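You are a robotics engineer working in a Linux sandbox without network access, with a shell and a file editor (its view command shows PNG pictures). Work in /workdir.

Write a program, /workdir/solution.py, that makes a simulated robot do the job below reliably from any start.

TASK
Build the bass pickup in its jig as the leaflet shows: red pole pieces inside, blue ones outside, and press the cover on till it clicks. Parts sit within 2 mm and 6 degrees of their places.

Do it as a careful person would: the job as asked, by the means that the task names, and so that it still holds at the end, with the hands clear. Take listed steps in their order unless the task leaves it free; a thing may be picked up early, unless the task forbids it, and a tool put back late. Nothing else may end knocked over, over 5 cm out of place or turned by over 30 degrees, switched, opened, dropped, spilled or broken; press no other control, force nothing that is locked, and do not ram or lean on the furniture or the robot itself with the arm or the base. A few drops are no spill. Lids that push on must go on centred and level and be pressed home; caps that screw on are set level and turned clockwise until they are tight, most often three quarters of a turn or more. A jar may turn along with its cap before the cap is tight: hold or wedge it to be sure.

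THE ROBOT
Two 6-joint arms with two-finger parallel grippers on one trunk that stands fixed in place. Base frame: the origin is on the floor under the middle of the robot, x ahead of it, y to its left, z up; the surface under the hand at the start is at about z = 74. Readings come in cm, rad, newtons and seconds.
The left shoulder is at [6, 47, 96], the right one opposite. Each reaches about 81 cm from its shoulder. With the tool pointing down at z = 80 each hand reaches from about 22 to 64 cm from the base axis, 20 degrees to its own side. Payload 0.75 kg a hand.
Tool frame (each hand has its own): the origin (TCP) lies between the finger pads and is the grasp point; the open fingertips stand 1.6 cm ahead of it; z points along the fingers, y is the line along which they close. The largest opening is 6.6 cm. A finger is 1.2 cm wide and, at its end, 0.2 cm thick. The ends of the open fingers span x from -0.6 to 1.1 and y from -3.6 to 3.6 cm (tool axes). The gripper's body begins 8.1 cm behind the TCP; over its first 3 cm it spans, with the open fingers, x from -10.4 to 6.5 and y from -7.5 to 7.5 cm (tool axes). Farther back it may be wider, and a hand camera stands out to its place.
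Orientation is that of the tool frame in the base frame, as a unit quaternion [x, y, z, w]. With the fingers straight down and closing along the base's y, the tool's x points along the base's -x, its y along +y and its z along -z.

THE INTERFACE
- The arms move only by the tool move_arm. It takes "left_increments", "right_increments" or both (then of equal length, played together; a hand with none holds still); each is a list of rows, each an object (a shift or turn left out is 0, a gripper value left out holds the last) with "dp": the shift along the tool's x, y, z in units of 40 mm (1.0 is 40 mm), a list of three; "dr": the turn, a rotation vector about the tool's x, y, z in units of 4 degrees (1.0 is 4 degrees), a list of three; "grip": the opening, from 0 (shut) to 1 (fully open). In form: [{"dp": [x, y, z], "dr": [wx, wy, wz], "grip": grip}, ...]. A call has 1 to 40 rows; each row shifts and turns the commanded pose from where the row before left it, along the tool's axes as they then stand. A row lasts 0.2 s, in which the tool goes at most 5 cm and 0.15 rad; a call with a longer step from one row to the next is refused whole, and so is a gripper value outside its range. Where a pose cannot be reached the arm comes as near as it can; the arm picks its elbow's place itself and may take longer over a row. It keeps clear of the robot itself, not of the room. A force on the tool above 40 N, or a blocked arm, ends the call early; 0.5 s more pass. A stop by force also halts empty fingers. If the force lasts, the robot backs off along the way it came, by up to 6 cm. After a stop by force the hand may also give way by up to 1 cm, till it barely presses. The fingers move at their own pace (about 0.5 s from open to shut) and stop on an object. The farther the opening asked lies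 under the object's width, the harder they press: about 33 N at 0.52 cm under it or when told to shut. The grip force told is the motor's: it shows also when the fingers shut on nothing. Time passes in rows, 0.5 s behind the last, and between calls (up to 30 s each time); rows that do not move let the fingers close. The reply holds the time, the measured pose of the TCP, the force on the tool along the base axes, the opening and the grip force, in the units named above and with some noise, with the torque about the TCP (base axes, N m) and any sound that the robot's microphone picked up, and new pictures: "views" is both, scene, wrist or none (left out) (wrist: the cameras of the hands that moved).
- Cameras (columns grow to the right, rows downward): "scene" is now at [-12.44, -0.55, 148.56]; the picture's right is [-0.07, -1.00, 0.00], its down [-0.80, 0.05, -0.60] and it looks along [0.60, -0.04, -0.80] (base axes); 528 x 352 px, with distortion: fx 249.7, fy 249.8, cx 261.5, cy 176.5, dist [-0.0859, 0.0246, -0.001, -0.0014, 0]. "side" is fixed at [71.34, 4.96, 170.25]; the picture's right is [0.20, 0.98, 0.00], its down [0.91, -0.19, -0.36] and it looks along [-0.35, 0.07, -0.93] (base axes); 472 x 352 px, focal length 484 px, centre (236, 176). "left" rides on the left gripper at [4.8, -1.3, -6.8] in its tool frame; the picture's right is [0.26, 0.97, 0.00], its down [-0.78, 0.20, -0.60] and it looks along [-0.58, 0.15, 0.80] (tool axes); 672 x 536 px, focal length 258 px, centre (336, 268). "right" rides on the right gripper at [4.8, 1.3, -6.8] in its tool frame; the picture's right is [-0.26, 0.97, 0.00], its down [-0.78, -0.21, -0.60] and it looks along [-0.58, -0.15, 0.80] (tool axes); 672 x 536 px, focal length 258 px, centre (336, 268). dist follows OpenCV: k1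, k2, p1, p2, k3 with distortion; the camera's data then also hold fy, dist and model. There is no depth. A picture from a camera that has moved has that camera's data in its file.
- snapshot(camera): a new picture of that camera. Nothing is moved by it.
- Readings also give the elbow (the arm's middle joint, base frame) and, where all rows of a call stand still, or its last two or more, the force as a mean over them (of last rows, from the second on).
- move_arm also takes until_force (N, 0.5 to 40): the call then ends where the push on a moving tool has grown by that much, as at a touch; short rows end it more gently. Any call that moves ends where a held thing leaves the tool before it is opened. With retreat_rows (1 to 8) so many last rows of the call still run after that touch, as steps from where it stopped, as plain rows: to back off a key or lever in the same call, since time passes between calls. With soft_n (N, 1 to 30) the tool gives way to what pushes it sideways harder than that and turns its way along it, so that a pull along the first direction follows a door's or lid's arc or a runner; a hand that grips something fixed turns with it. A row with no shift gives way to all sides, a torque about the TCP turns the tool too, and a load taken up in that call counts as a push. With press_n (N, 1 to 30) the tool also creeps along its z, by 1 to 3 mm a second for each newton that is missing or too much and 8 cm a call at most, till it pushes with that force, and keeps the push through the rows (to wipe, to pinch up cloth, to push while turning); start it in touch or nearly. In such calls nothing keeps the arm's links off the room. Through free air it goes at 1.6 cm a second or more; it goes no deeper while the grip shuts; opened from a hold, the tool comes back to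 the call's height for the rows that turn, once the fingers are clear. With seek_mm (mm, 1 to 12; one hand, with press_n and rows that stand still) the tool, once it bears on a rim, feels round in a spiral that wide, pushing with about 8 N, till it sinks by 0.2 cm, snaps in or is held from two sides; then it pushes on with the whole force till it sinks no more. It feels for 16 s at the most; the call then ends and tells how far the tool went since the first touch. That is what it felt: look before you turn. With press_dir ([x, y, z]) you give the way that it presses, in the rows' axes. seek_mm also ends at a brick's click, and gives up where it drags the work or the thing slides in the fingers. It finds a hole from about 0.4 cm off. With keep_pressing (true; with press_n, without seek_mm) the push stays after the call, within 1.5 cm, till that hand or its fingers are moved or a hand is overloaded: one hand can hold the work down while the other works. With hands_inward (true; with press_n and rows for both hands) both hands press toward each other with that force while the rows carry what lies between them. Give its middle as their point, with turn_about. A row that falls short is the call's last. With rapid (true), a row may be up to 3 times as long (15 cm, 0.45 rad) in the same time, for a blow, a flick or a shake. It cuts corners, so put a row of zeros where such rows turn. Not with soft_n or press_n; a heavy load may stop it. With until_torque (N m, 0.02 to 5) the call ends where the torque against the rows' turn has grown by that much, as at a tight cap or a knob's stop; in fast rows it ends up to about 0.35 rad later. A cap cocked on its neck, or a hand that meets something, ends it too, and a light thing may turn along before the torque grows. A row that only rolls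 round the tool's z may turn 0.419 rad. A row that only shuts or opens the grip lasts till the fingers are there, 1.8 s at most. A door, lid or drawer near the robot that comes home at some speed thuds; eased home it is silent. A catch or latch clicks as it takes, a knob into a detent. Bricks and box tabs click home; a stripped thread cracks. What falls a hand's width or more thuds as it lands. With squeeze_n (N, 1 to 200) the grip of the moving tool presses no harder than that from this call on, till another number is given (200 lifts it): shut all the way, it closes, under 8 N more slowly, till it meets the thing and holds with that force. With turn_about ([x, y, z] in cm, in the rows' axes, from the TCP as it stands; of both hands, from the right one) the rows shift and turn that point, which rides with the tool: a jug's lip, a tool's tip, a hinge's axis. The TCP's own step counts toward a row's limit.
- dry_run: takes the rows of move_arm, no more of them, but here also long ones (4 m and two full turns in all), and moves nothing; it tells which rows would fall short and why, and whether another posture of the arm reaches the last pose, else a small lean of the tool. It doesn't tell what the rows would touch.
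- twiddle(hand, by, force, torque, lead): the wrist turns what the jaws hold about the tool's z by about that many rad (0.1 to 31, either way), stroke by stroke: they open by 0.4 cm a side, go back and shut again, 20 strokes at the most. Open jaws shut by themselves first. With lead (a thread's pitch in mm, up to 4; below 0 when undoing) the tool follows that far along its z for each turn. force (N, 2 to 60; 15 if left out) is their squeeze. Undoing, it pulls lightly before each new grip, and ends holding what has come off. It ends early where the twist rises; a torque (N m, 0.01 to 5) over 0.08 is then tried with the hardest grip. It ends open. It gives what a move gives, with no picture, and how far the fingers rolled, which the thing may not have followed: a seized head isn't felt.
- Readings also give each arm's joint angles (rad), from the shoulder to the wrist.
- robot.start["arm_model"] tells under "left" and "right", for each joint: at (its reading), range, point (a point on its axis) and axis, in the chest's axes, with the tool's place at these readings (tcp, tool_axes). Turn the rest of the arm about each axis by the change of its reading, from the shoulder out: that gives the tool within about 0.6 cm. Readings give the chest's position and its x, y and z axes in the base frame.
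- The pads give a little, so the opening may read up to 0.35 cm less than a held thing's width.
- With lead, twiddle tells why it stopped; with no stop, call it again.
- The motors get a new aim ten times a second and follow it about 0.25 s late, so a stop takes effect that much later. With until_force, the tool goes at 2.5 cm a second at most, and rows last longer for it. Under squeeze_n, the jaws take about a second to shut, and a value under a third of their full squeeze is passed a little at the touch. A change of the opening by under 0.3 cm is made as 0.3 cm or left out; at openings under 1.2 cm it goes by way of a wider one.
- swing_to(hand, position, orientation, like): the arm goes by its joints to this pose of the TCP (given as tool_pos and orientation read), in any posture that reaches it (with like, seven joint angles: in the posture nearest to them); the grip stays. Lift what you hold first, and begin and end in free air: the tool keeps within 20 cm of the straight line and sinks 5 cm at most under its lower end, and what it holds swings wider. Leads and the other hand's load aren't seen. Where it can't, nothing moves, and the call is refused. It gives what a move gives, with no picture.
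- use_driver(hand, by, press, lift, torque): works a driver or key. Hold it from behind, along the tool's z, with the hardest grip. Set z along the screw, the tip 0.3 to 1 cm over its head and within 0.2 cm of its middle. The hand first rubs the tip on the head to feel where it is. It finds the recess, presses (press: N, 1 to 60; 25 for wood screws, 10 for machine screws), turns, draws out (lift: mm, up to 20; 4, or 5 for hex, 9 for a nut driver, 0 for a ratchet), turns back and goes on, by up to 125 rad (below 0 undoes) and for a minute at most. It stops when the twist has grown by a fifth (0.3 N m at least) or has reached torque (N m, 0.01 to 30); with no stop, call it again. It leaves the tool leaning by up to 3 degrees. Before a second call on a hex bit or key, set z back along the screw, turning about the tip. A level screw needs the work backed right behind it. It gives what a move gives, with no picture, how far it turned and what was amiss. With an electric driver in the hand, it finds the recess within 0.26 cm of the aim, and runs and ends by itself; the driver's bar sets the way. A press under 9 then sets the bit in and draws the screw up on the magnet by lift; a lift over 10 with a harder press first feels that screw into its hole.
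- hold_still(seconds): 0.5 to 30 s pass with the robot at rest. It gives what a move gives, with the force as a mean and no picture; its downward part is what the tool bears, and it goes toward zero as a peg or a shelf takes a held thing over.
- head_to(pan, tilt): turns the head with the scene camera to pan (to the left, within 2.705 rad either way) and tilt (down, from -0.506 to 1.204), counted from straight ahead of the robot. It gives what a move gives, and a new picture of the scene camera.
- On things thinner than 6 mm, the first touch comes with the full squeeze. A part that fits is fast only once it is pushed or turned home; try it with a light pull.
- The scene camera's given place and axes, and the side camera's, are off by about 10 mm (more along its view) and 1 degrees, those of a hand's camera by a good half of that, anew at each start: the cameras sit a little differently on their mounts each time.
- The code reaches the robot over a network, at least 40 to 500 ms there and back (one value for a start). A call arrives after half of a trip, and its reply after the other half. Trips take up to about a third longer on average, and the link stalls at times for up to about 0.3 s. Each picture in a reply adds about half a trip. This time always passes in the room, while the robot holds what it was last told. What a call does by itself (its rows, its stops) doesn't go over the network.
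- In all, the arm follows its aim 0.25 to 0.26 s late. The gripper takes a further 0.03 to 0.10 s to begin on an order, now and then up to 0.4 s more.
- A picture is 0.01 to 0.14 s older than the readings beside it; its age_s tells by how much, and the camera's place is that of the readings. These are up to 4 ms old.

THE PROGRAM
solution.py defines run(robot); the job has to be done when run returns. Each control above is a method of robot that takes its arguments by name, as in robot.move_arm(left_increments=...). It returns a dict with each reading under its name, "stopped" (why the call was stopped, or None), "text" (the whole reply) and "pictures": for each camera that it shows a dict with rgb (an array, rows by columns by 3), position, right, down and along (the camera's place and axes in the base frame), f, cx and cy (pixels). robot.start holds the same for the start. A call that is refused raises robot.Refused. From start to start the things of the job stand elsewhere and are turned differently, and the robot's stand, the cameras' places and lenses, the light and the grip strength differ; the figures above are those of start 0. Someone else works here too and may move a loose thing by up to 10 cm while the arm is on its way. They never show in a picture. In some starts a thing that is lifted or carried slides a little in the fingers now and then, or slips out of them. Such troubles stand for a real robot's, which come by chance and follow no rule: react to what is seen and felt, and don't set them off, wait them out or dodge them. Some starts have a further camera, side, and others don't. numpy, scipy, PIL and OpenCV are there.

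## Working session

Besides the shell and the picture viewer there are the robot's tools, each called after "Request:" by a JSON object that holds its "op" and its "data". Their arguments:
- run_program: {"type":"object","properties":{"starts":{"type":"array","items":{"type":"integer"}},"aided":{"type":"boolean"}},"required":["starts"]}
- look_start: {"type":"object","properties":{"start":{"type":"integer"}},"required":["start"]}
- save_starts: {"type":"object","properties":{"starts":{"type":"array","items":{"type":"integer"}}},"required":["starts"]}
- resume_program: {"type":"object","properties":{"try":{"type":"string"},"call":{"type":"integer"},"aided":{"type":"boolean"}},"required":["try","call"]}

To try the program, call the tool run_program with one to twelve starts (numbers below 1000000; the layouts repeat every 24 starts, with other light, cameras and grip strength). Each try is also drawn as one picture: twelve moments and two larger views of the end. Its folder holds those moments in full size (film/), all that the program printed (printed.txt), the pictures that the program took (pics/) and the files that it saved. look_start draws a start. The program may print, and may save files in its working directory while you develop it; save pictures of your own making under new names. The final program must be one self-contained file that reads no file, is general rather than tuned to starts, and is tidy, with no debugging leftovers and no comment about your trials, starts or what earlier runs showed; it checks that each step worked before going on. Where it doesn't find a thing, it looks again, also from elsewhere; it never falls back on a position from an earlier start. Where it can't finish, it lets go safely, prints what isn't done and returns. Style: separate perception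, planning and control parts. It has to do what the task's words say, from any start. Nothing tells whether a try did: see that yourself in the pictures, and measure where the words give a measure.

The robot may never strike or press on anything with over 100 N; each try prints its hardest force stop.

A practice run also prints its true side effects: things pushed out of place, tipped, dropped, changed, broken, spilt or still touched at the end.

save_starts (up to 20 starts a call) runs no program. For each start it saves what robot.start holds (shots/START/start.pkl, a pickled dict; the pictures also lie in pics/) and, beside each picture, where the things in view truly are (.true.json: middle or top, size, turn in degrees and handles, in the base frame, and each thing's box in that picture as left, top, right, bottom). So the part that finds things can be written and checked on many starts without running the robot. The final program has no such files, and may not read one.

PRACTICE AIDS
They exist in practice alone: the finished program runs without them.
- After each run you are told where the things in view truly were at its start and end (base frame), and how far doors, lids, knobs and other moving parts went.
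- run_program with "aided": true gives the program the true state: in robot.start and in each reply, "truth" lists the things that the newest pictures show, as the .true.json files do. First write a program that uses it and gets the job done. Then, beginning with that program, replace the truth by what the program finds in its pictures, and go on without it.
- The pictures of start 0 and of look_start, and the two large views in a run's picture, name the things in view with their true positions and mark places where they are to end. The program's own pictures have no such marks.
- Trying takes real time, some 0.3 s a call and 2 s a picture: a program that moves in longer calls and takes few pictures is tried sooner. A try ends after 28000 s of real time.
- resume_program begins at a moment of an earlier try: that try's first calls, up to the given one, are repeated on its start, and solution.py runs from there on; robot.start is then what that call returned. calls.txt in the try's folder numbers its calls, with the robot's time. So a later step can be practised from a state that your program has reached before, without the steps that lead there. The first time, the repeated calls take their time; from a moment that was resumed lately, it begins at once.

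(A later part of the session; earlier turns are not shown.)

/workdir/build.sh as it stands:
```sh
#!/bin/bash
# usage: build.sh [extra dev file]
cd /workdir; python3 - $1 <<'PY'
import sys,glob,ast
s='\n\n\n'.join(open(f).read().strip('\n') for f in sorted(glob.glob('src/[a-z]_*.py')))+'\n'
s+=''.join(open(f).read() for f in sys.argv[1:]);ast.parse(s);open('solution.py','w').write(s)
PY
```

```bash
cd /workdir && ./build.sh && cp solution.py solution_final_a.py && sed -n 1,440p solution.py
```

```text
"""Builds the bass pickup in its jig: two coils, eight pole pieces and the cover.

Perception fits models of the parts to the hand cameras' pictures. It first finds out where the
hands truly are, from many views of the bare baseplate, and then keeps a map of the bench.
Planning picks the arm, the grasp and the route for each part, by way of the open table where no
single grasp will do. Control moves the soft joints so that the tool gets where it is sent.
The job works through the leaflet's steps, and checks each part on its seat before the next.
"""

import contextlib
import copy
import functools
import itertools
import re
from collections import Counter
from dataclasses import dataclass, field, replace

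import cv2
import numpy as np
from scipy.spatial import ConvexHull
from scipy.spatial.transform import Rotation

# ======================================================================================
# Geometry (cm, rad; poses are 4 x 4 matrices)
# ======================================================================================

UP = np.array([0.0, 0.0, 1.0])
DEG = np.pi / 180
inv, norm = np.linalg.inv, np.linalg.norm


def pose(rotation=None, position=(0, 0, 0)):
    T = np.eye(4)
    if rotation is not None:
        T[:3, :3] = rotation
    T[:3, 3] = position
    return T


def shift(x=0.0, y=0.0, z=0.0):
    return pose(None, (x, y, z))


def rot_y(angle):
    c, s = np.cos(angle), np.sin(angle)
    return np.array([[c, 0, s], [0, 1, 0], [-s, 0, c]])


def rot_z(angle):
    c, s = np.cos(angle), np.sin(angle)
    return np.array([[c, -s, 0], [s, c, 0], [0, 0, 1]])


def twist(x):
    """The pose with shift x[:3] and rotation vector x[3:]."""
    return pose(cv2.Rodrigues(np.array(x[3:6], float))[0], x[:3])


def untwist(T):
    R = T[:3, :3]
    axis = np.array([R[2, 1] - R[1, 2], R[0, 2] - R[2, 0], R[1, 0] - R[0, 1]]) / 2
    sine, cosine = norm(axis), (np.trace(R) - 1) / 2
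    if cosine < -0.9:
        return np.r_[T[:3, 3], Rotation.from_matrix(R).as_rotvec()]
    return np.r_[T[:3, 3], axis * (np.arctan2(sine, cosine) / sine if sine > 1e-12 else 1.0)]


def apply(T, points):
    return np.asarray(points) @ T[:3, :3].T + T[:3, 3]


def unit(v):
    return v / np.maximum(norm(v, axis=-1, keepdims=True), 1e-9)


def yaw_of(T):
    return np.arctan2(T[1, 0], T[0, 0])


def tilt_of(T):
    return np.arccos(np.clip(T[2, 2], -1, 1))


def turn_between(a, b):
    return norm(untwist(inv(a) @ b)[3:])


def hand_axes(heading, lean):
    """Fingers down, closing axis level, tips swung by lean toward heading.

    With a positive lean the hand camera is underneath, with a negative one on top.
    """
    return rot_z(heading) @ rot_y(np.pi - lean)


def jacobian(function, x, step=1e-5):
    base = function(x)
    return base, np.array([(function(x + step * e) - base) / step for e in np.eye(len(x))]).T


class Chain:
    """Closed-form kinematics of one arm: waist, shoulder, elbow, roll, pitch, roll."""

    def __init__(self, start, side):
        model = start["arm_model"][side]
        chest = pose(Rotation.from_matrix(np.transpose(start["chest axes"])).as_matrix(),
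                     start["chest position"])
        points, tcp = apply(chest, model["point"]), apply(chest, model["tcp"])
        self.shoulder, elbow, wrist = points[1], points[3], points[5]
        self.upper, self.fore = norm(elbow - self.shoulder), norm(wrist - elbow)
        self.hand = norm(tcp - wrist)
        self.crank = np.arccos((elbow - self.shoulder)[2] / self.upper) - model["at"][1]
        ranges = np.array(model["range"])[[0, 1, 3, 4, 5, 6]]
        self.low, self.high = ranges.T
        axes = Rotation.from_matrix(np.transpose(model["tool_axes"])).as_matrix()
        self.at_start = chest @ pose(axes, model["tcp"])

    def joints_at(self, q):
        """Elbow, wrist centre and tool pose."""
        out = np.array([np.cos(q[0]), np.sin(q[0]), 0.0])
        a, b = q[1] + self.crank, q[1] + q[2]
        elbow = self.shoulder + self.upper * (np.sin(a) * out + np.cos(a) * UP)
        wrist = elbow + self.fore * (np.sin(b) * out + np.cos(b) * UP)
        R = rot_z(q[0]) @ rot_y(b) @ rot_z(q[3]) @ rot_y(q[4]) @ rot_z(q[5])
        return elbow, wrist, pose(R, wrist + self.hand * R[:, 2])

    def forward(self, q):
        return self.joints_at(q)[2]

    def span(self, T):
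        """Distance from the shoulder to the wrist centre."""
        return norm(T[:3, 3] - self.hand * T[:3, 2] - self.shoulder)

    def inverse(self, T):
        """Elbow-up joint angles; beyond reach, those of the stretched arm."""
        d = T[:3, 3] - self.hand * T[:3, 2] - self.shoulder
        cosine = (d @ d - self.upper ** 2 - self.fore ** 2) / (2 * self.upper * self.fore)
        bend = np.arccos(np.clip(cosine, -1, 1))
        a = np.arctan2(norm(d[:2]), d[2]) - np.arctan2(self.fore * np.sin(bend),
                                                       self.upper + self.fore * np.cos(bend))
        waist = np.arctan2(d[1], d[0])
        W = (rot_z(waist) @ rot_y(a + bend)).T @ T[:3, :3]
        return np.array([waist, a - self.crank, bend + self.crank, np.arctan2(W[1, 2], W[0, 2]),
                         np.arccos(np.clip(W[2, 2], -1, 1)), np.arctan2(W[2, 1], -W[2, 0])])

    def gravity_levers(self, q):
        """Relative gravity load on the shoulder and the elbow."""
        fore = np.sin(q[1] + q[2])
        return 0.6 * np.sin(q[1] + self.crank) + 0.4 * fore, fore


# ======================================================================================
# What the things look like
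# ======================================================================================

TABLE_Z = 74.0
WORK_AREA = np.array([[18.0, -48.0], [76.0, 58.0]])
PLATE_TOP = 1.7                     # above the table
HOLE_PITCH = 1.9
HOLE_X = tuple(HOLE_PITCH * k for k in (-1.5, -0.5, 0.5, 1.5))
ROW_Y = 1.14                        # each coil's distance from the middle of the plate
PIN_X, PIN_HEIGHT = 1.9, 0.9

# Weights that turn a colour into one signed channel; ANY takes every change of colour.
ANY, BRIGHT, YELLOW = (0, 0, 0), (0.33, 0.34, 0.33), (0.5, 0.5, -1)
RED, BLUE = (0.6, -1.1, 0.5), (-0.7, -0.3, 1)


class Solid:
    """A convex body."""

    def __init__(self, corners, planes=None):
        self.corners = np.asarray(corners, float)
        if planes is None:
            planes = np.unique(ConvexHull(self.corners).equations.round(6), axis=0)
        self.planes = planes

    @classmethod
    def box(cls, x, y, z):
        return cls(list(itertools.product(x, y, z)))

    @property
    def top(self):
        return self.corners[:, 2].max()

    def outline(self, step):
        """Points along the edges."""
        touching = (abs(self.corners @ self.planes[:, :3].T + self.planes[:, 3]) < 1e-3) * 1
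        return np.vstack([np.linspace(a, b, int(norm(b - a) / step) + 2) for a, b in
                          self.corners[np.argwhere(np.triu(touching @ touching.T, 1) > 1)]])

    def moved(self, T):
        normals = self.planes[:, :3] @ T[:3, :3].T
        return Solid(apply(T, self.corners),
                     np.c_[normals, self.planes[:, 3] - normals @ T[:3, 3]])

    def distance(self, points):
        """Signed distance, a little short near corners."""
        return (points @ self.planes[:, :3].T + self.planes[:, 3]).max(axis=-1)

    def hides(self, eye, points, margin):
        """Which lines of sight pass through the body, grown by margin."""
        start = self.planes[:, :3] @ eye + self.planes[:, 3] - margin
        slope = (points - eye) @ self.planes[:, :3].T
        t = -start / np.where(abs(slope) < 1e-9, 1e-9, slope)
        enter = np.where(slope < 0, t, 0).max(axis=1)
        leave = np.where(slope >= 0, t, 1).min(axis=1)
        return enter < leave


@dataclass
class Edges:
    """Points on visible edges, the edges' directions, the way out of the face, a colour."""
    points: np.ndarray
    tangents: np.ndarray
    outward: np.ndarray
    colour: np.ndarray
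    group: np.ndarray

    @classmethod
    def of(cls, points, tangents, outward, colour=ANY, group=0):
        rows = [np.broadcast_to(np.asarray(a, float), np.shape(points))
                for a in (points, tangents, outward, colour)]
        return cls(*rows, np.full(len(points), group))

    @classmethod
    def level(cls, curve, z, colour=ANY, group=0):
        points, normals = curve
        return cls.of(points + z * UP, np.cross(UP, normals), normals, colour, group)

    @classmethod
    def line(cls, a, b, outward, colour=ANY, group=0, step=0.1):
        a, b = np.asarray(a, float), np.asarray(b, float)
        count = max(1, round(norm(b - a) / step))
        points = a + (b - a) * (np.arange(count)[:, None] + 0.5) / count
        return cls.of(points, unit(b - a), outward, colour, group)

    def __add__(self, other):
        return Edges(*(np.concatenate([a, b])
                       for a, b in zip(vars(self).values(), vars(other).values())))

    def __getitem__(self, keep):
        return Edges(*(a[keep] for a in vars(self).values()))

    def moved(self, T):
        R = T[:3, :3].T
        return Edges(apply(T, self.points), self.tangents @ R, self.outward @ R, self.colour,
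                     self.group)

    def facing(self, eye):
        return np.sum((eye - self.points) * self.outward, axis=1) > 0


def circle(radius, count, x=0.0, y=0.0):
    angles = (np.arange(count) + 0.5) * 2 * np.pi / count
    normals = np.c_[np.cos(angles), np.sin(angles), np.zeros(count)]
    return normals * radius + (x, y, 0), normals


def rounded_box(length, width, radius, count):
    """Evenly spaced points, with normals, round a rectangle with rounded corners."""
    a, b = length / 2 - radius, width / 2 - radius
    arc = np.pi / 2 * radius
    s = (np.arange(count // 4) + 0.5) / (count // 4) * (b + arc + a)
    angle = np.clip((s - b) / radius, 0, np.pi / 2)
    normals = np.c_[np.cos(angle), np.sin(angle), 0 * s]
    points = np.c_[a - np.maximum(s - b - arc, 0), np.minimum(s, b), 0 * s] + radius * normals
    mirrors = [(sx, sy, 1) for sx in (1, -1) for sy in (1, -1)]
    return np.vstack([points * m for m in mirrors]), np.vstack([normals * m for m in mirrors])


OUTLINE, HOLES, FOOT = 0, 1, 2      # groups of edges


class Slab:
    """A flat part with holes. Its origin is the middle of its foot, x is its long axis."""

    def __init__(self, length, width, height, corner, holes=(), colour=ANY, foot=True):
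        self.length, self.width, self.height, self.foot = length, width, height, foot
        self.rim = rounded_box(length, width, corner, 160)
        self.top = Edges.level(self.rim, height, colour, OUTLINE)
        for x, y, radius in holes:
            ring = circle(radius, 20 if radius > 0.3 else 8, x, y)
            self.top += Edges.level(ring, height, ANY, HOLES)
        rim = self.rim[0][np.r_[True, np.any(np.diff(self.rim[1], axis=0) != 0, axis=1)]]
        self.solid = Solid(np.vstack([rim, rim + height * UP]))

    def edges(self, eye):
        if not self.foot:
            return self.top
        foot = Edges.level(self.rim, 0.0, ANY, FOOT)[::2]
        return self.top + foot[np.sum(unit(eye - foot.points) * foot.outward, axis=1) > 0.2]


class Rod:
    """A pole piece: a steel cylinder, painted from a band upward. Its origin is its foot."""

    def __init__(self, height, band, colour, radius=0.46):
        self.height, self.band, self.colour, self.radius = height, band, colour, radius
        self.length = self.width = 2 * radius
        self.ring = circle(radius, 36)
        rim = self.ring[0][::3]
        self.solid = Solid(np.vstack([rim, rim + height * UP]))
        self.steel = Solid(np.vstack([rim, rim + band * UP]))
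        self.paint = Solid(np.vstack([rim + band * UP, rim + height * UP]))
        self.middle = (band + height) / 2 * UP

    def edges(self, eye):
        top = Edges.level(self.ring, self.height, self.colour, OUTLINE)
        band = Edges.level(self.ring, self.band, self.colour, OUTLINE)
        foot = Edges.level(self.ring, 0.0, ANY, FOOT)
        near = top.facing(eye)
        top.outward = unit(top.outward + UP)
        band.outward = unit(band.outward - UP)
        edges = (top[~near if eye[2] > self.height else near] + band[near]
                 + foot[near if eye[2] > 0 else ~near])
        reach = norm(eye[:2])
        if reach > 1.5 * self.radius:
            for side in (1, -1):
                normal = rot_z(np.arctan2(eye[1], eye[0])
                               + side * np.arccos(self.radius / reach))[:, 0]
                low, mid, high = (normal * self.radius + z * UP
                                  for z in (0.05, self.band, self.height - 0.05))
                edges += Edges.line(mid, high, normal, self.colour, OUTLINE, 0.08)
                edges += Edges.line(low, mid, normal, ANY, FOOT, 0.12)
        return edges


class Paint:
    """The painted end of a pole alone."""

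    def __init__(self, rod):
        self.rod = rod

    def edges(self, eye):
        edges = self.rod.edges(eye)
        return edges[edges.group == OUTLINE]


class Tent:
    """The leaflet. Its origin is the middle of its printed face's foot, y points behind it."""

    def __init__(self, length, depth, height):
        self.length, self.height = length, height
        a, ridge = np.array([length / 2, 0, 0]), np.array([0, depth / 2, height])
        self.solid = Solid([end + p for end in (a, -a) for p in (0, ridge, (0, depth, 0))])
        self.foot = Edges.line(-a, a, -unit(ridge), BRIGHT, FOOT, 1.0)
        self.sides = (Edges.line(a, a + ridge, unit(a), BRIGHT, OUTLINE, 1.0)
                      + Edges.line(-a, ridge - a, -unit(a), BRIGHT, OUTLINE, 1.0))

    def edges(self, eye):
        return self.foot + self.sides


class Assembly:
    """The baseplate and the parts on it, as one shape in the plate's axes."""

    def __init__(self, parts):
        self.parts, self.height = parts, 0.0

    def edges(self, eye):
        edges = PLATE.top
        for part in self.parts:
            edges = edges[~part.solid.hides(eye, edges.points, 0.07)]
        for part in self.parts:
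            if isinstance(part.shape, Slab):
                own = part.shape.top.moved(part.T)
                for other in self.parts:
                    if other is not part:
                        own = own[~other.solid.hides(eye, own.points, 0.07)]
                edges += own
        return edges


LEAFLET = Tent(42.0, 19.3, 26.5)
RACK = Slab(12.16, 7.56, 1.6, 0.02, [(x, y, 0.52) for x in (-4.5, -1.5, 1.5, 4.5)
                                     for y in (-2.2, 2.2)], foot=False)
RACK_FLANGE = Solid.box((-7.5, 7.5), (-3.78, 3.78), (0, 0.8))
TABLE = Solid.box((-50, 150), (-150, 150), (0, TABLE_Z))
ROBOT_BASE = Solid.box((-50, 19.0), (-150, 150), (0, 84.5))
JIG = [Solid.box((-7.1, 7.1), (-4.4, 4.4), (-PLATE_TOP, -0.35)),      # round the plate's top
       Solid.box((-5.8, 5.8), (-3.7, 3.7), (-PLATE_TOP, 0.05))]
PLATE = Slab(9.6, 5.4, 0.0001, 0.4, colour=YELLOW, foot=False)
COIL = Slab(8.4, 2.17, 1.27, 1.084,
            [(x, 0, 0.475) for x in HOLE_X] + [(x, 0, 0.16) for x in (-PIN_X, PIN_X)])
COVER = Slab(8.91, 4.94, 1.72, 0.52, [(x, y, 0.535) for x in HOLE_X for y in (-ROW_Y, ROW_Y)])
SHAPES = {"black coil": COIL, "cream coil": COIL, "cover": COVER,
          "red pole": Rod(2.08, 1.16, RED), "blue pole": Rod(1.86, 0.95, BLUE)}

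# The leaflet's steps: each part and its seat in the plate's axes, whose y points to the leaflet.
STEPS = ([("black coil", shift(0, ROW_Y)), ("cream coil", shift(0, -ROW_Y))]
         + [(name, shift(x, y)) for name, columns in (("red pole", HOLE_X[1:3]),
                                                      ("blue pole", HOLE_X[::3]))
            for y in (ROW_Y, -ROW_Y) for x in columns]
         + [("cover", shift())])

# The hand, in tool axes. A finger is given by sections (z, least x, greatest x, outer y).
FULL_OPENING, PAD_GIVE = 6.6, 0.35
TIP, TIP_HALF_WIDTH = np.array([0.35, 0.0, 1.65]), 0.53      # the middle of the fingers' ends
FINGER_END = ((1.65, -0.18, 0.88, 0.2), (-1.8, -1.9, 1.5, 1.9))
FINGER_ROOT = (FINGER_END[1], (-3.3, -2.8, 2.4, 2.55), (-4.3, -2.8, 2.75, 2.7),
               (-6.9, -2.4, 2.4, 2.7))


def finger_piece(sections, side, splay):
    """A piece of a finger whose inner face slopes away from the tip by splay."""
    return Solid([(x, side * y, z) for z, x0, x1, outer in sections
                  for x in (x0, x1) for y in (splay * (TIP[2] - z), outer)])


FINGER_PIECES = [(side, finger_piece(sections, side, 0.1)) for side in (1, -1)
                 for sections in (FINGER_END, FINGER_ROOT)]
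HAND_BODY = [Solid.box((-2.4, 3.2), (-7.6, 7.6), (-9.4, -6.8)),
             Solid.box((-3.8, 2.4), (-3.2, 3.2), (-23.0, -9.0)),
             Solid([(x, y, z) for x, z in ((5.9, -6.6), (6.7, -7.9), (5.1, -9.1), (4.4, -7.2))
                    for y in (-2.5, 2.5)]),
             Solid([(x, y, z) for x, z in ((-10.3, -8.7), (-11.4, -11), (-7.4, -13.2), (-3.8, -11))
                    for y in (-2.6, 2.6)])]


@functools.lru_cache(64)
def finger_solids(opening):
    return [piece.moved(shift(y=side * opening / 2)) for side, piece in FINGER_PIECES]


# ======================================================================================
# Perception: fitting models to pictures
# ======================================================================================

# Hue (degrees, from and to) and least saturation.
TINTS = {"red pole": (340, 371, 0.38), "blue pole": (200, 245, 0.3), "brass": (37, 60, 0.33),
         "wood": (20, 37, 0.25)}
TABLE_GREY = 120


def on_table(points, margin=0.0):
    """Which points lie over the part of the table where the work is."""
    flat = np.asarray(points)[..., :2]
    return np.all((flat > WORK_AREA[0] - margin) & (flat < WORK_AREA[1] + margin), axis=-1)
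```

```bash
cd /workdir && cat src/c_fitting.py src/d_finding.py
```

```text
# ======================================================================================
# Perception: fitting models to pictures
# ======================================================================================

# Hue (degrees, from and to) and least saturation.
TINTS = {"red pole": (340, 371, 0.38), "blue pole": (200, 245, 0.3), "brass": (37, 60, 0.33),
         "wood": (20, 37, 0.25)}
TABLE_GREY = 120


def on_table(points, margin=0.0):
    """Which points lie over the part of the table where the work is."""
    flat = np.asarray(points)[..., :2]
    return np.all((flat > WORK_AREA[0] - margin) & (flat < WORK_AREA[1] + margin), axis=-1)


def camera_pose(picture):
    axes = np.transpose([picture["right"], picture["down"], picture["along"]])
    return pose(Rotation.from_matrix(axes).as_matrix(), picture["position"])


class Camera:
    """A hand camera at pose T, with the bodies that stand before its lens."""

    def __init__(self, picture, T, screens=()):
        self.T, self.screens, self.f = T, list(screens), picture["f"]
        self.centre = np.array([picture["cx"], picture["cy"]]) - 0.5
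        self.size = np.array(picture["rgb"].shape[1::-1])

    @property
    def eye(self):
        return self.T[:3, 3]

    def screened_by(self, screens):
        other = copy.copy(self)
        other.screens = screens
        return other

    def project(self, points):
        local = (np.asarray(points) - self.eye) @ self.T[:3, :3]
        return local[..., :2] / np.maximum(local[..., 2:], 1e-3) * self.f + self.centre

    def rays(self, pixels):
        flat = (np.asarray(pixels, float) - self.centre) / self.f
        return np.concatenate([flat, np.ones_like(flat[..., :1])], -1) @ self.T[:3, :3].T

    def at_height(self, pixels, z):
        rays = self.rays(pixels)
        return self.eye + rays * (z - self.eye[2]) / np.minimum(rays[..., 2:], -1e-3)

    def sees(self, points, screens=(), margin=0.08):
        pixels = self.project(points)
        seen = np.all((pixels > 3) & (pixels < self.size - 4), axis=1)
        for solid in itertools.chain(self.screens, screens):
            seen &= ~solid.hides(self.eye, points, margin)
        return seen

    def silhouette(self, solids, grow=0):
        """Pixels covered by the solids."""
        mask = np.zeros(self.size[::-1], np.uint8)
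        for solid in solids:
            corners = solid.corners
            depth = (corners - self.eye) @ self.T[:3, 2] - 0.3
            cuts = [corners[i] + (corners[j] - corners[i]) * depth[i] / (depth[i] - depth[j])
                    for i in np.flatnonzero(depth > 0) for j in np.flatnonzero(depth <= 0)]
            points = np.array(list(corners[depth > 0]) + cuts)
            if len(points) >= 3:
                hull = cv2.convexHull(np.clip(self.project(points), -2e4, 2e4).astype(np.int32))
                cv2.fillConvexPoly(mask, hull, 1)
        return cv2.dilate(mask, np.ones((2 * grow + 1,) * 2, np.uint8)) > 0


class View(Camera):
    """A picture, with its colours scaled so that the table is a neutral grey.

    table_colours are those that the same camera has shown before.
    """

    def __init__(self, picture, T, screens, table_colours):
        super().__init__(picture, T, screens)
        self.picture = picture
        self.open = ~self.silhouette(self.screens, 3)
        rgb, pixels = picture["rgb"].astype(np.float32), np.argwhere(self.open)[::23, ::-1]
        table = on_table(self.at_height(pixels, TABLE_Z), -8.0)
        if len(table_colours) > 2:
            tint = np.log(rgb[pixels[:, 1], pixels[:, 0]] + 5) - np.log(np.median(table_colours, 0))
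            table &= np.ptp(tint, axis=1) < 0.2
        columns, rows = (pixels[table] if table.sum() > 200 else pixels).T
        self.table_colour = np.median(rgb[rows, columns], axis=0).clip(20)
        self.rgb = rgb * (TABLE_GREY / self.table_colour)
        fine = (self.rgb - cv2.GaussianBlur(self.rgb, (0, 0), 1.5)).mean(axis=2)
        self.grain = max(0.7, 1.5 * float(np.median(abs(fine[rows, columns]))))
        hue, saturation, value = cv2.split(
            cv2.cvtColor(cv2.GaussianBlur(self.rgb, (0, 0), 0.8), cv2.COLOR_RGB2HSV))
        self.tinted = {tint: ((hue - low) % 360 < high - low) & (saturation > least)
                       & (saturation * value > 18) for tint, (low, high, least) in TINTS.items()}


def sample(image, pixels):
    flat = pixels.reshape(-1, 2).astype(np.float32)
    grid = np.zeros((len(flat) // 1000 + 1, 1000, 2), np.float32)
    grid.reshape(-1, 2)[:len(flat)] = flat
    values = cv2.remap(image, grid, None, cv2.INTER_CUBIC, borderMode=cv2.BORDER_REPLICATE)
    return values.reshape((-1,) + image.shape[2:])[:len(flat)].reshape(
        pixels.shape[:-1] + image.shape[2:])


def in_picture(view, edges):
    """The edges' pixels and their outward normals there."""
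    pixels = view.project(edges.points)
    along = unit(view.project(edges.points + 0.01 * edges.tangents) - pixels)
    normals = along[:, ::-1] * (1, -1)
    out = view.project(edges.points + 0.01 * edges.outward) - pixels
    return pixels, normals * np.where(np.sum(normals * out, axis=1) < 0, -1, 1)[:, None]


def contrast(inner, outer, colour):
    """The step from inner to outer, in each edge's own channel."""
    step = inner - outer
    return np.where(colour.any(axis=-1), np.sum(step * colour, axis=-1), norm(step, axis=-1) / 1.7)


def search_edges(view, edges, reach):
    """Looks across each edge for the nearest clear step: pixels, normals and trust."""
    pixels, normals = in_picture(view, edges)
    offsets = np.arange(-reach - 1.25, reach + 1.3, 0.25)
    lines = pixels[:, None] + offsets[:, None] * normals[:, None]
    along = (normals[:, ::-1] * (1, -1))[:, None]
    profile = sum(sample(view.rgb, lines + k * along) for k in (-0.9, 0, 0.9)) / 3
    steps = contrast(profile[:, :-8], profile[:, 8:], edges.colour[:, None])
    before, here, after = steps[:, :-2], steps[:, 1:-1], steps[:, 2:]
    offsets = offsets[5:-5]
    clear = np.maximum(here - 2.0 * view.grain, 0) * (here >= before) * (here > after)
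    best = np.argmax(np.sqrt(clear) * np.exp(-(offsets / reach) ** 2), axis=1)
    a, b, c, clear = (v[np.arange(len(best)), best] for v in (before, here, after, clear))
    found = offsets[best] + 0.125 * np.clip((a - c) / np.minimum(a - 2 * b + c, -1e-6), -1, 1)
    return pixels + found[:, None] * normals, normals, clear / (clear + 2.5 * view.grain)


@dataclass
class Fit:
    T: np.ndarray
    x: np.ndarray = None
    information: np.ndarray = None      # what the pictures tell about x
    matched: np.ndarray = field(default_factory=lambda: np.zeros(3))    # by group of edges
    shown: np.ndarray = field(default_factory=lambda: np.zeros(3))

    def support(self, *groups):
        """The share of the visible edges that were found where the model has them."""
        groups = list(groups or (OUTLINE, HOLES, FOOT))
        return self.matched[groups].sum() / max(self.shown[groups].sum(), 12)


def fit_model(views, shape, place, spread, reaches=(6, 4, 3, 2, 2), screens=(), x=None):
    """Finds the x for which the shape, posed at place(x), lies on the pictures' edges.

    spread is how far each element of x is expected to be from zero.
    """
    spread = np.asarray(spread, float)
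    x = np.zeros(len(spread)) if x is None else np.array(x, float)
    for reach in reaches:
        T, found = place(x), []
        for view in views:
            edges = shape.edges(apply(inv(T), view.eye))
            edges = edges[view.sees(apply(T, edges.points), screens)]
            if len(edges.points):
                found.append((view, edges, *search_edges(view, edges.moved(T), reach)))
        if not found:
            return Fit(T, x, np.zeros((len(x), len(x))))

        def misses(x):
            T = place(x)
            return np.concatenate([np.sum((view.project(apply(T, edges.points)) - pixels) * normals,
                                          axis=1) for view, edges, pixels, normals, _ in found])

        trust = np.concatenate([item[4] for item in found])
        miss, J = jacobian(misses, x)
        step = np.zeros(len(x))
        for scale in np.array([0.6, 0.3, 0.2, 0.2]) * reach:
            weight = trust / (1 + ((miss + J @ step) / scale) ** 2) ** 2 / 0.5 ** 2
            information = J.T @ (J * weight[:, None])
            step = -np.linalg.solve(information + np.diag(spread ** -2),
                                    J.T @ (weight * miss) + x / spread ** 2)
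        x = x + step
    groups = np.concatenate([item[1].group for item in found])
    matched = np.minimum(1.5 * trust, 1) * np.exp(-(misses(x) / 1.0) ** 4)
    return Fit(place(x), x, information, np.bincount(groups, matched, 3),
               np.bincount(groups, None, 3).astype(float))


def turned_about(T, point, x):
    """T, turned by x[3:] about a point and shifted by x[:3], all in the outer frame."""
    return pose(None, point) @ twist(x) @ pose(None, -np.asarray(point)) @ T


def fit_free(views, shape, T, shifts, turns, **options):
    """Fits all six freedoms, along and about the base axes, with these spreads."""
    middle = apply(T, shape.height * UP)
    return fit_model(views, shape, lambda x: turned_about(T, middle, x), np.r_[shifts, turns],
                     **options)


# ======================================================================================
# Perception: finding things
# ======================================================================================


@dataclass(eq=False)
class Thing:
    name: str
    T: np.ndarray
    seen_from: float = np.inf       # the distance of the camera that measured it
    moves: int = 0                  # how often it has been set down elsewhere

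    @property
    def shape(self):
        return SHAPES[self.name]

    @property
    def solid(self):
        return self.shape.solid.moved(self.T)

    @property
    def is_pole(self):
        return isinstance(self.shape, Rod)

    @property
    def is_lying(self):
        return tilt_of(self.T) > 45 * DEG

    @property
    def is_flat(self):
        return tilt_of(self.T) < 3 * DEG and self.T[2, 3] < TABLE_Z + 0.35

    @property
    def middle(self):
        return apply(self.T, self.shape.middle if self.is_pole else self.shape.height * UP)

    def moved(self, T):
        return Thing(self.name, T @ self.T, moves=self.moves)


def blobs(mask, least):
    """The pixels of each connected patch."""
    _, labels, stats, _ = cv2.connectedComponentsWithStats(mask.astype(np.uint8))
    for label, (x, y, width, height, area) in enumerate(stats):
        if label and area >= least:
            yield np.argwhere(labels[y:y + height, x:x + width] == label)[:, ::-1] + (x, y)


def box_round(points):
    """Pose, length and width of the smallest rectangle round level points."""
    (x, y), (a, b), angle = cv2.minAreaRect(points[:, :2].astype(np.float32))
    yaw = angle * DEG + (np.pi / 2 if b > a else 0)
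    return pose(rot_z(yaw), (x, y, points[0, 2])), max(a, b), min(a, b)


def turned_like(T, other):
    """T or T turned half round, whichever is more like the other pose."""
    return T if T[:3, 0] @ other[:3, 0] >= 0 else T @ pose(rot_z(np.pi))


def find_plate(view, expected=None):
    """The fit of the bare baseplate, in its own axes, or None."""
    guesses = [] if expected is None else [expected]
    for pixels in blobs(view.tinted["brass"], 300):
        T, length, width = box_round(view.at_height(pixels, TABLE_Z + PLATE_TOP))
        if on_table(T[:3, 3]) and 7.5 < length < 12 and 4.2 < width < 7:
            guesses.append(turned_like(T, pose(rot_z(-np.pi / 2))))
    fits = []
    for guess in guesses:
        fit = fit_model([view], PLATE, lambda x: guess @ twist(x), [2] * 3 + [0.1] * 3,
                        (14, 10, 7, 5, 3, 2, 2, 2))
        near = expected is None or norm((fit.T - expected)[:3, 3]) < 6
        if near and fit.matched.sum() > 95 and fit.support() > 0.75 and tilt_of(fit.T) < 12 * DEG:
            fits.append(fit)
    return max(fits, key=lambda fit: fit.matched.sum(), default=None)


def find_rack(views, screens):
    """The pose of the wooden rack, or None."""
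    fits = []
    for view in views:
        for pixels in blobs(view.tinted["wood"] & ~view.silhouette(screens, 3), 400):
            T, length, width = box_round(view.at_height(pixels, TABLE_Z + 1))
            if on_table(T[:3, 3]) and abs(length - 15.4) + 2 * abs(width - 8) < 4:
                fits.append(fit_free([view], RACK, T @ shift(z=-1), (0.6, 0.6, 0.002),
                                     (1e-4, 1e-4, 0.05), reaches=(10, 8, 6, 4, 3, 2)))
    fit = max(fits, key=lambda fit: fit.matched.sum(), default=None)
    return fit.T if fit and fit.support() > 0.5 else None


def step_score(view, edges, poses):
    """For each pose, how much of the edges lies on steps from light inside to dark outside."""
    grey = np.log(cv2.GaussianBlur(view.rgb.mean(axis=2), (0, 0), 1.0) + 20)
    grey[~view.open] = np.nan
    grey[[0, -1]] = grey[:, [0, -1]] = np.nan
    inner, outer = (sample(grey, view.project(
        (edges.points + side * edges.outward) @ poses[:, :3, :3].transpose(0, 2, 1)
        + poses[:, None, :3, 3])) for side in (-0.35, 0.35))
    return np.nan_to_num(np.clip(inner - outer, -0.15, 0.15) / 0.15).sum(axis=1)


def find_leaflet(views, jig):
    """The pose of the leaflet that stands behind the jig, or None."""
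    poses = np.array([jig @ pose(rot_z(turn * DEG)) @ shift(along, behind, -PLATE_TOP)
                      for turn in range(-25, 26, 2) for behind in np.arange(5, 28, 0.4)
                      for along in (-15, 0, 15)])
    T = poses[np.argmax(sum(step_score(view, LEAFLET.foot, poses) for view in views))]
    poses = np.array([T @ shift(along) for along in np.arange(-25, 25, 0.3)])
    T = poses[np.argmax(sum(step_score(view, LEAFLET.edges(None), poses) for view in views))]
    fit = fit_model(views, LEAFLET, lambda x: T @ pose(rot_z(x[2]), (x[0], x[1], 0)), (1, 1, 0.05))
    return fit.T if fit.matched[FOOT] > 15 and fit.support(FOOT) > 0.4 else None


def paint_overlap(view, name, T, screens):
    """How well a pole's paint and the pixels of its colour cover each other, from 0 to 1."""
    rod = SHAPES[name]
    paint = rod.paint.moved(T)
    pixels = view.project(paint.corners)
    low, high = (np.clip(corner, 0, view.size - 1).astype(int)
                 for corner in (pixels.min(axis=0) - 4, pixels.max(axis=0) + 6))
    grid = np.mgrid[low[0]:high[0], low[1]:high[1]].reshape(2, -1).T
    if not len(grid):
        return 0.0
    ends = view.eye + unit(view.rays(grid)) * norm(paint.corners.mean(axis=0) - view.eye)
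    shown = view.sees(ends, screens, 0.0) & view.open[grid[:, 1], grid[:, 0]]
    inside = paint.hides(view.eye, 2 * ends - view.eye, 0.0) & shown
    if apply(inv(T), view.eye)[2] < rod.band:
        inside &= ~rod.steel.moved(T).hides(view.eye, 2 * ends - view.eye, 0.0)
    colour = view.tinted[name][grid[:, 1], grid[:, 0]] & shown
    return np.sum(colour & inside) / max(np.sum(colour | inside), 1)


def resting_poses(view, rod, pixel, solids, lying):
    """The poses in which a pole, at rest on something, would have its paint at a pixel."""
    turns = [rot_z(k * 30 * DEG) @ rot_y(np.pi / 2) for k in range(12)] if lying else [np.eye(3)]
    for support, R in itertools.product([TABLE] + solids, turns):
        from_foot = max(unit(view.rays(pixel)) @ R[:, 2], 0)
        paint = R @ (rod.middle + 0.45 * from_foot * UP)
        T = pose(R, view.at_height(pixel, support.top + lying * rod.radius + paint[2]) - paint)
        centre = apply(T, rod.height / 2 * UP)
        if (support.distance(np.r_[centre[:2], support.top]) < 0.2
                and all(solid.distance(centre) > 0.15 for solid in solids)):
            yield T


def streakiness(view, rod, T):
    """How much a pole's bare end looks like shiny steel, streaked along its axis; from 0 to 1."""
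    across = rod.radius * unit(np.cross(T[:3, 2], view.eye - T[:3, 3]))
    axis = apply(T, np.outer(np.linspace(0.15, rod.band - 0.15, 6), UP))
    points = axis[:, None] + np.outer(np.linspace(-1.2, 1.2, 13), across)
    grey = sample(view.rgb, view.project(points)).mean(axis=2)
    streaks = grey.mean(axis=0)
    return min(1.5 * streaks.std() / (streaks.std() + (grey - streaks).std() + 6), 1)


def fit_pole(views, name, T, screens):
    """Fits a pole that stands or lies about at T; gives a score from 0 to 1 and the pose."""
    rod, lying = SHAPES[name], tilt_of(T) > 45 * DEG
    middle = apply(T, rod.middle)
    shape, rise, turn = (Paint(rod), 0.02, 0.3) if lying else (rod, 0.06, 1e-3)
    fit = fit_model(views, shape, lambda x: turned_about(T, middle, np.r_[x[:3], 0, 0, x[3]]),
                    (0.3, 0.3, rise, turn), (8, 5, 3, 2, 2), screens)
    overlap = paint_overlap(views[-1], name, fit.T, screens)
    if lying:
        steel = streakiness(views[-1], rod, fit.T)
        return 0.35 * fit.support(OUTLINE) + 0.35 * steel + 0.3 * overlap, fit.T
    return 0.5 * fit.support(OUTLINE) + 0.2 * fit.support(FOOT) + 0.3 * overlap, fit.T


def pole_at(views, name, pixel, screens):
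    """The score and the pose of the pole whose paint is at a pixel of the last picture.

    From afar, a pole that stands looks much like one that lies, and is the likelier of the two.
    """
    def best(lying):
        return max((fit_pole(views, name, T, screens)
                    for T in resting_poses(views[-1], SHAPES[name], pixel, screens, lying)),
                   key=lambda fit: fit[0], default=(0, None))

    standing = best(False)
    if standing[0] > 0.82:
        return standing
    lying = best(True)
    distance = norm(views[-1].at_height(pixel, TABLE_Z) - views[-1].eye)
    return lying if lying[0] > standing[0] + 0.004 * distance else standing


def paint_spots(view, name, shown):
    """The middles of the patches of a pole's colour that are about as big as its paint."""
    for pixels in blobs(view.tinted[name] & shown, 12):
        point = view.at_height(pixels.mean(axis=0), TABLE_Z + 1.5)
        sight = point - view.eye
        area = view.f ** 2 * norm(sight) / (sight @ view.T[:3, 2]) ** 3
        if on_table(point) and area > 25 and 0.3 < len(pixels) / area < 2.2:
            yield pixels.mean(axis=0)


def paint_near(view, thing):
    """The middle of the pixels of a pole's colour round the place where it should be, or None."""
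    pixels = np.argwhere(view.tinted[thing.name])[:, ::-1]
    rays, aim = unit(view.rays(pixels)), unit(thing.middle - view.eye)
    for radius in (1.1, 0.8, 0.7):
        near = norm(rays - aim, axis=1) < radius / norm(thing.middle - view.eye)
        if near.sum() < 10:
            return None
        aim = unit(rays[near].mean(axis=0))
    return pixels[near].mean(axis=0)


def edge_field(view, z, scale, screens):
    """The edges of the picture laid out flat at height z, as doubled-angle vectors."""
    fine = 2 * scale
    xs, ys = (np.arange(low * fine, high * fine) / fine + 0.5 / fine for low, high in WORK_AREA.T)
    points = np.stack(np.broadcast_arrays(xs[None], ys[:, None], z), axis=-1)
    pixels = view.project(points).astype(np.float32)
    flat = cv2.remap(np.log(cv2.GaussianBlur(view.rgb, (0, 0), 0.7) + 20), pixels, None,
                     cv2.INTER_LINEAR)
    shown = cv2.remap((view.open & ~view.silhouette(screens, 2)).astype(np.uint8), pixels, None,
                      cv2.INTER_NEAREST)
    shown &= norm(points - view.eye, axis=-1) < 55
    flat, shown = (cv2.resize(a, None, fx=0.5, fy=0.5, interpolation=cv2.INTER_AREA)
                   for a in (flat, cv2.erode(shown, np.ones((7, 7), np.uint8))))
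    gx, gy = (cv2.Sobel(flat, -1, *order) / 8 for order in ((1, 0), (0, 1)))
    doubled = np.stack([np.mean(gx * gx - gy * gy, axis=2), np.mean(2 * gx * gy, axis=2)], axis=-1)
    return doubled / (norm(doubled, axis=-1, keepdims=True) + 0.04 ** 2) * shown[..., None]


def match_slab(view, slab, z, screens, scale=5):
    """Rough poses at which the top face of a slab that lies at z matches the picture's edges."""
    field_ = edge_field(view, z + slab.height, scale, screens).astype(np.float32)
    half = int(5.5 * scale)
    field_ = cv2.copyMakeBorder(field_, *[half] * 4, cv2.BORDER_CONSTANT)
    yaws, scores = np.arange(36) * 5 * DEG, []
    for yaw in yaws:
        edges = slab.top.moved(pose(rot_z(yaw)))
        angle = 2 * np.arctan2(edges.outward[:, 1], edges.outward[:, 0])
        template = np.zeros((2 * half + 1, 2 * half + 1, 2), np.float32)
        column, row = np.rint(edges.points[:, :2] * scale + half).astype(int).T
        np.add.at(template, (row, column), np.c_[np.cos(angle), np.sin(angle)] / len(angle))
        scores.append(cv2.matchTemplate(field_, template, cv2.TM_CCORR))
    best, turn = np.max(scores, axis=0), np.argmax(scores, axis=0)
    peaks = np.argwhere((best > 0.3) & (best == cv2.dilate(best, np.ones((5, 5), np.uint8))))
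    for row, column in sorted(peaks, key=lambda peak: -best[tuple(peak)])[:8]:
        x, y = WORK_AREA[0] + (np.array([column, row]) + 0.5) / scale
        yield pose(rot_z(yaws[turn[row, column]]), (x, y, z))


def slab_name(view, slab, T, screens):
    """Cream is brighter or yellower than the table, black is darker; None if hidden."""
    if slab is COVER:
        return "cover"
    points = apply(T, [(x, y, COIL.height) for x in np.linspace(-3, 3, 13) for y in (-0.8, 0.8)])
    points = points[view.sees(points, screens)]
    if len(points) < 5:
        return None
    rgb = np.median(sample(view.rgb, view.project(points)), axis=0).clip(1)
    yellowness = max(rgb[:2].mean() / rgb[2], 1)
    return "cream coil" if rgb.mean() * yellowness ** 3 > TABLE_GREY else "black coil"


def fit_slab(views, slab, T, screens, flat):
    """Fits a coil or the cover that lies flat on the table, or anyhow."""
    if flat:
        T = pose(rot_z(yaw_of(T)), (*T[:2, 3], TABLE_Z))
    rise, tilt = (0.1, 0.005) if flat else (0.8, 0.2)

    def fit_from(T):
        return fit_free(views, slab, T, (0.5, 0.5, rise), (tilt, tilt, 0.1), screens=screens,
                        reaches=(10, 6, 4, 3, 2, 2) if flat else (10, 8, 6, 5, 4, 3, 2, 2))

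    fit = fit_from(T)
    if fit.support(HOLES) > 0.3:        # it may have caught on one hole too far along
        others = [fit_from(fit.T @ shift(way * HOLE_PITCH)) for way in (-1, 1)]
        fit = max([fit] + others, key=lambda fit: fit.matched.sum() - 0.4 * fit.shown.sum())
    return fit


def spot_slabs(view, slabs, screens, flat):
    """Coils and the cover: those that lie flat on the table, or those that lie on something."""
    fits = [(slab, fit_slab([view], slab, T, screens, flat)) for slab in slabs
            for height in ((0,) if flat else (0.7, 1.7, 3.2))
            for T in match_slab(view, slab, TABLE_Z + height, screens)]
    found = []
    for slab, fit in sorted(fits, key=lambda item: -item[1].matched.sum()):
        whole = fit.shown[[OUTLINE, HOLES]].sum() > 0.65 * len(slab.top.points)
        facing = unit(apply(inv(fit.T), view.eye))[2] > 0.35 and tilt_of(fit.T) < 40 * DEG
        clear = fit.support(OUTLINE) > 0.6 and fit.support(HOLES) > (0.7 if flat else 0.55)
        if whole and facing and clear:
            name = slab_name(view, slab, fit.T, screens)
            inside = apply(fit.T, (slab.height - 0.5) * UP)
            if name and all(other.solid.distance(inside) > 0.5 for other in found):
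                found.append(Thing(name, fit.T))
    return found
```

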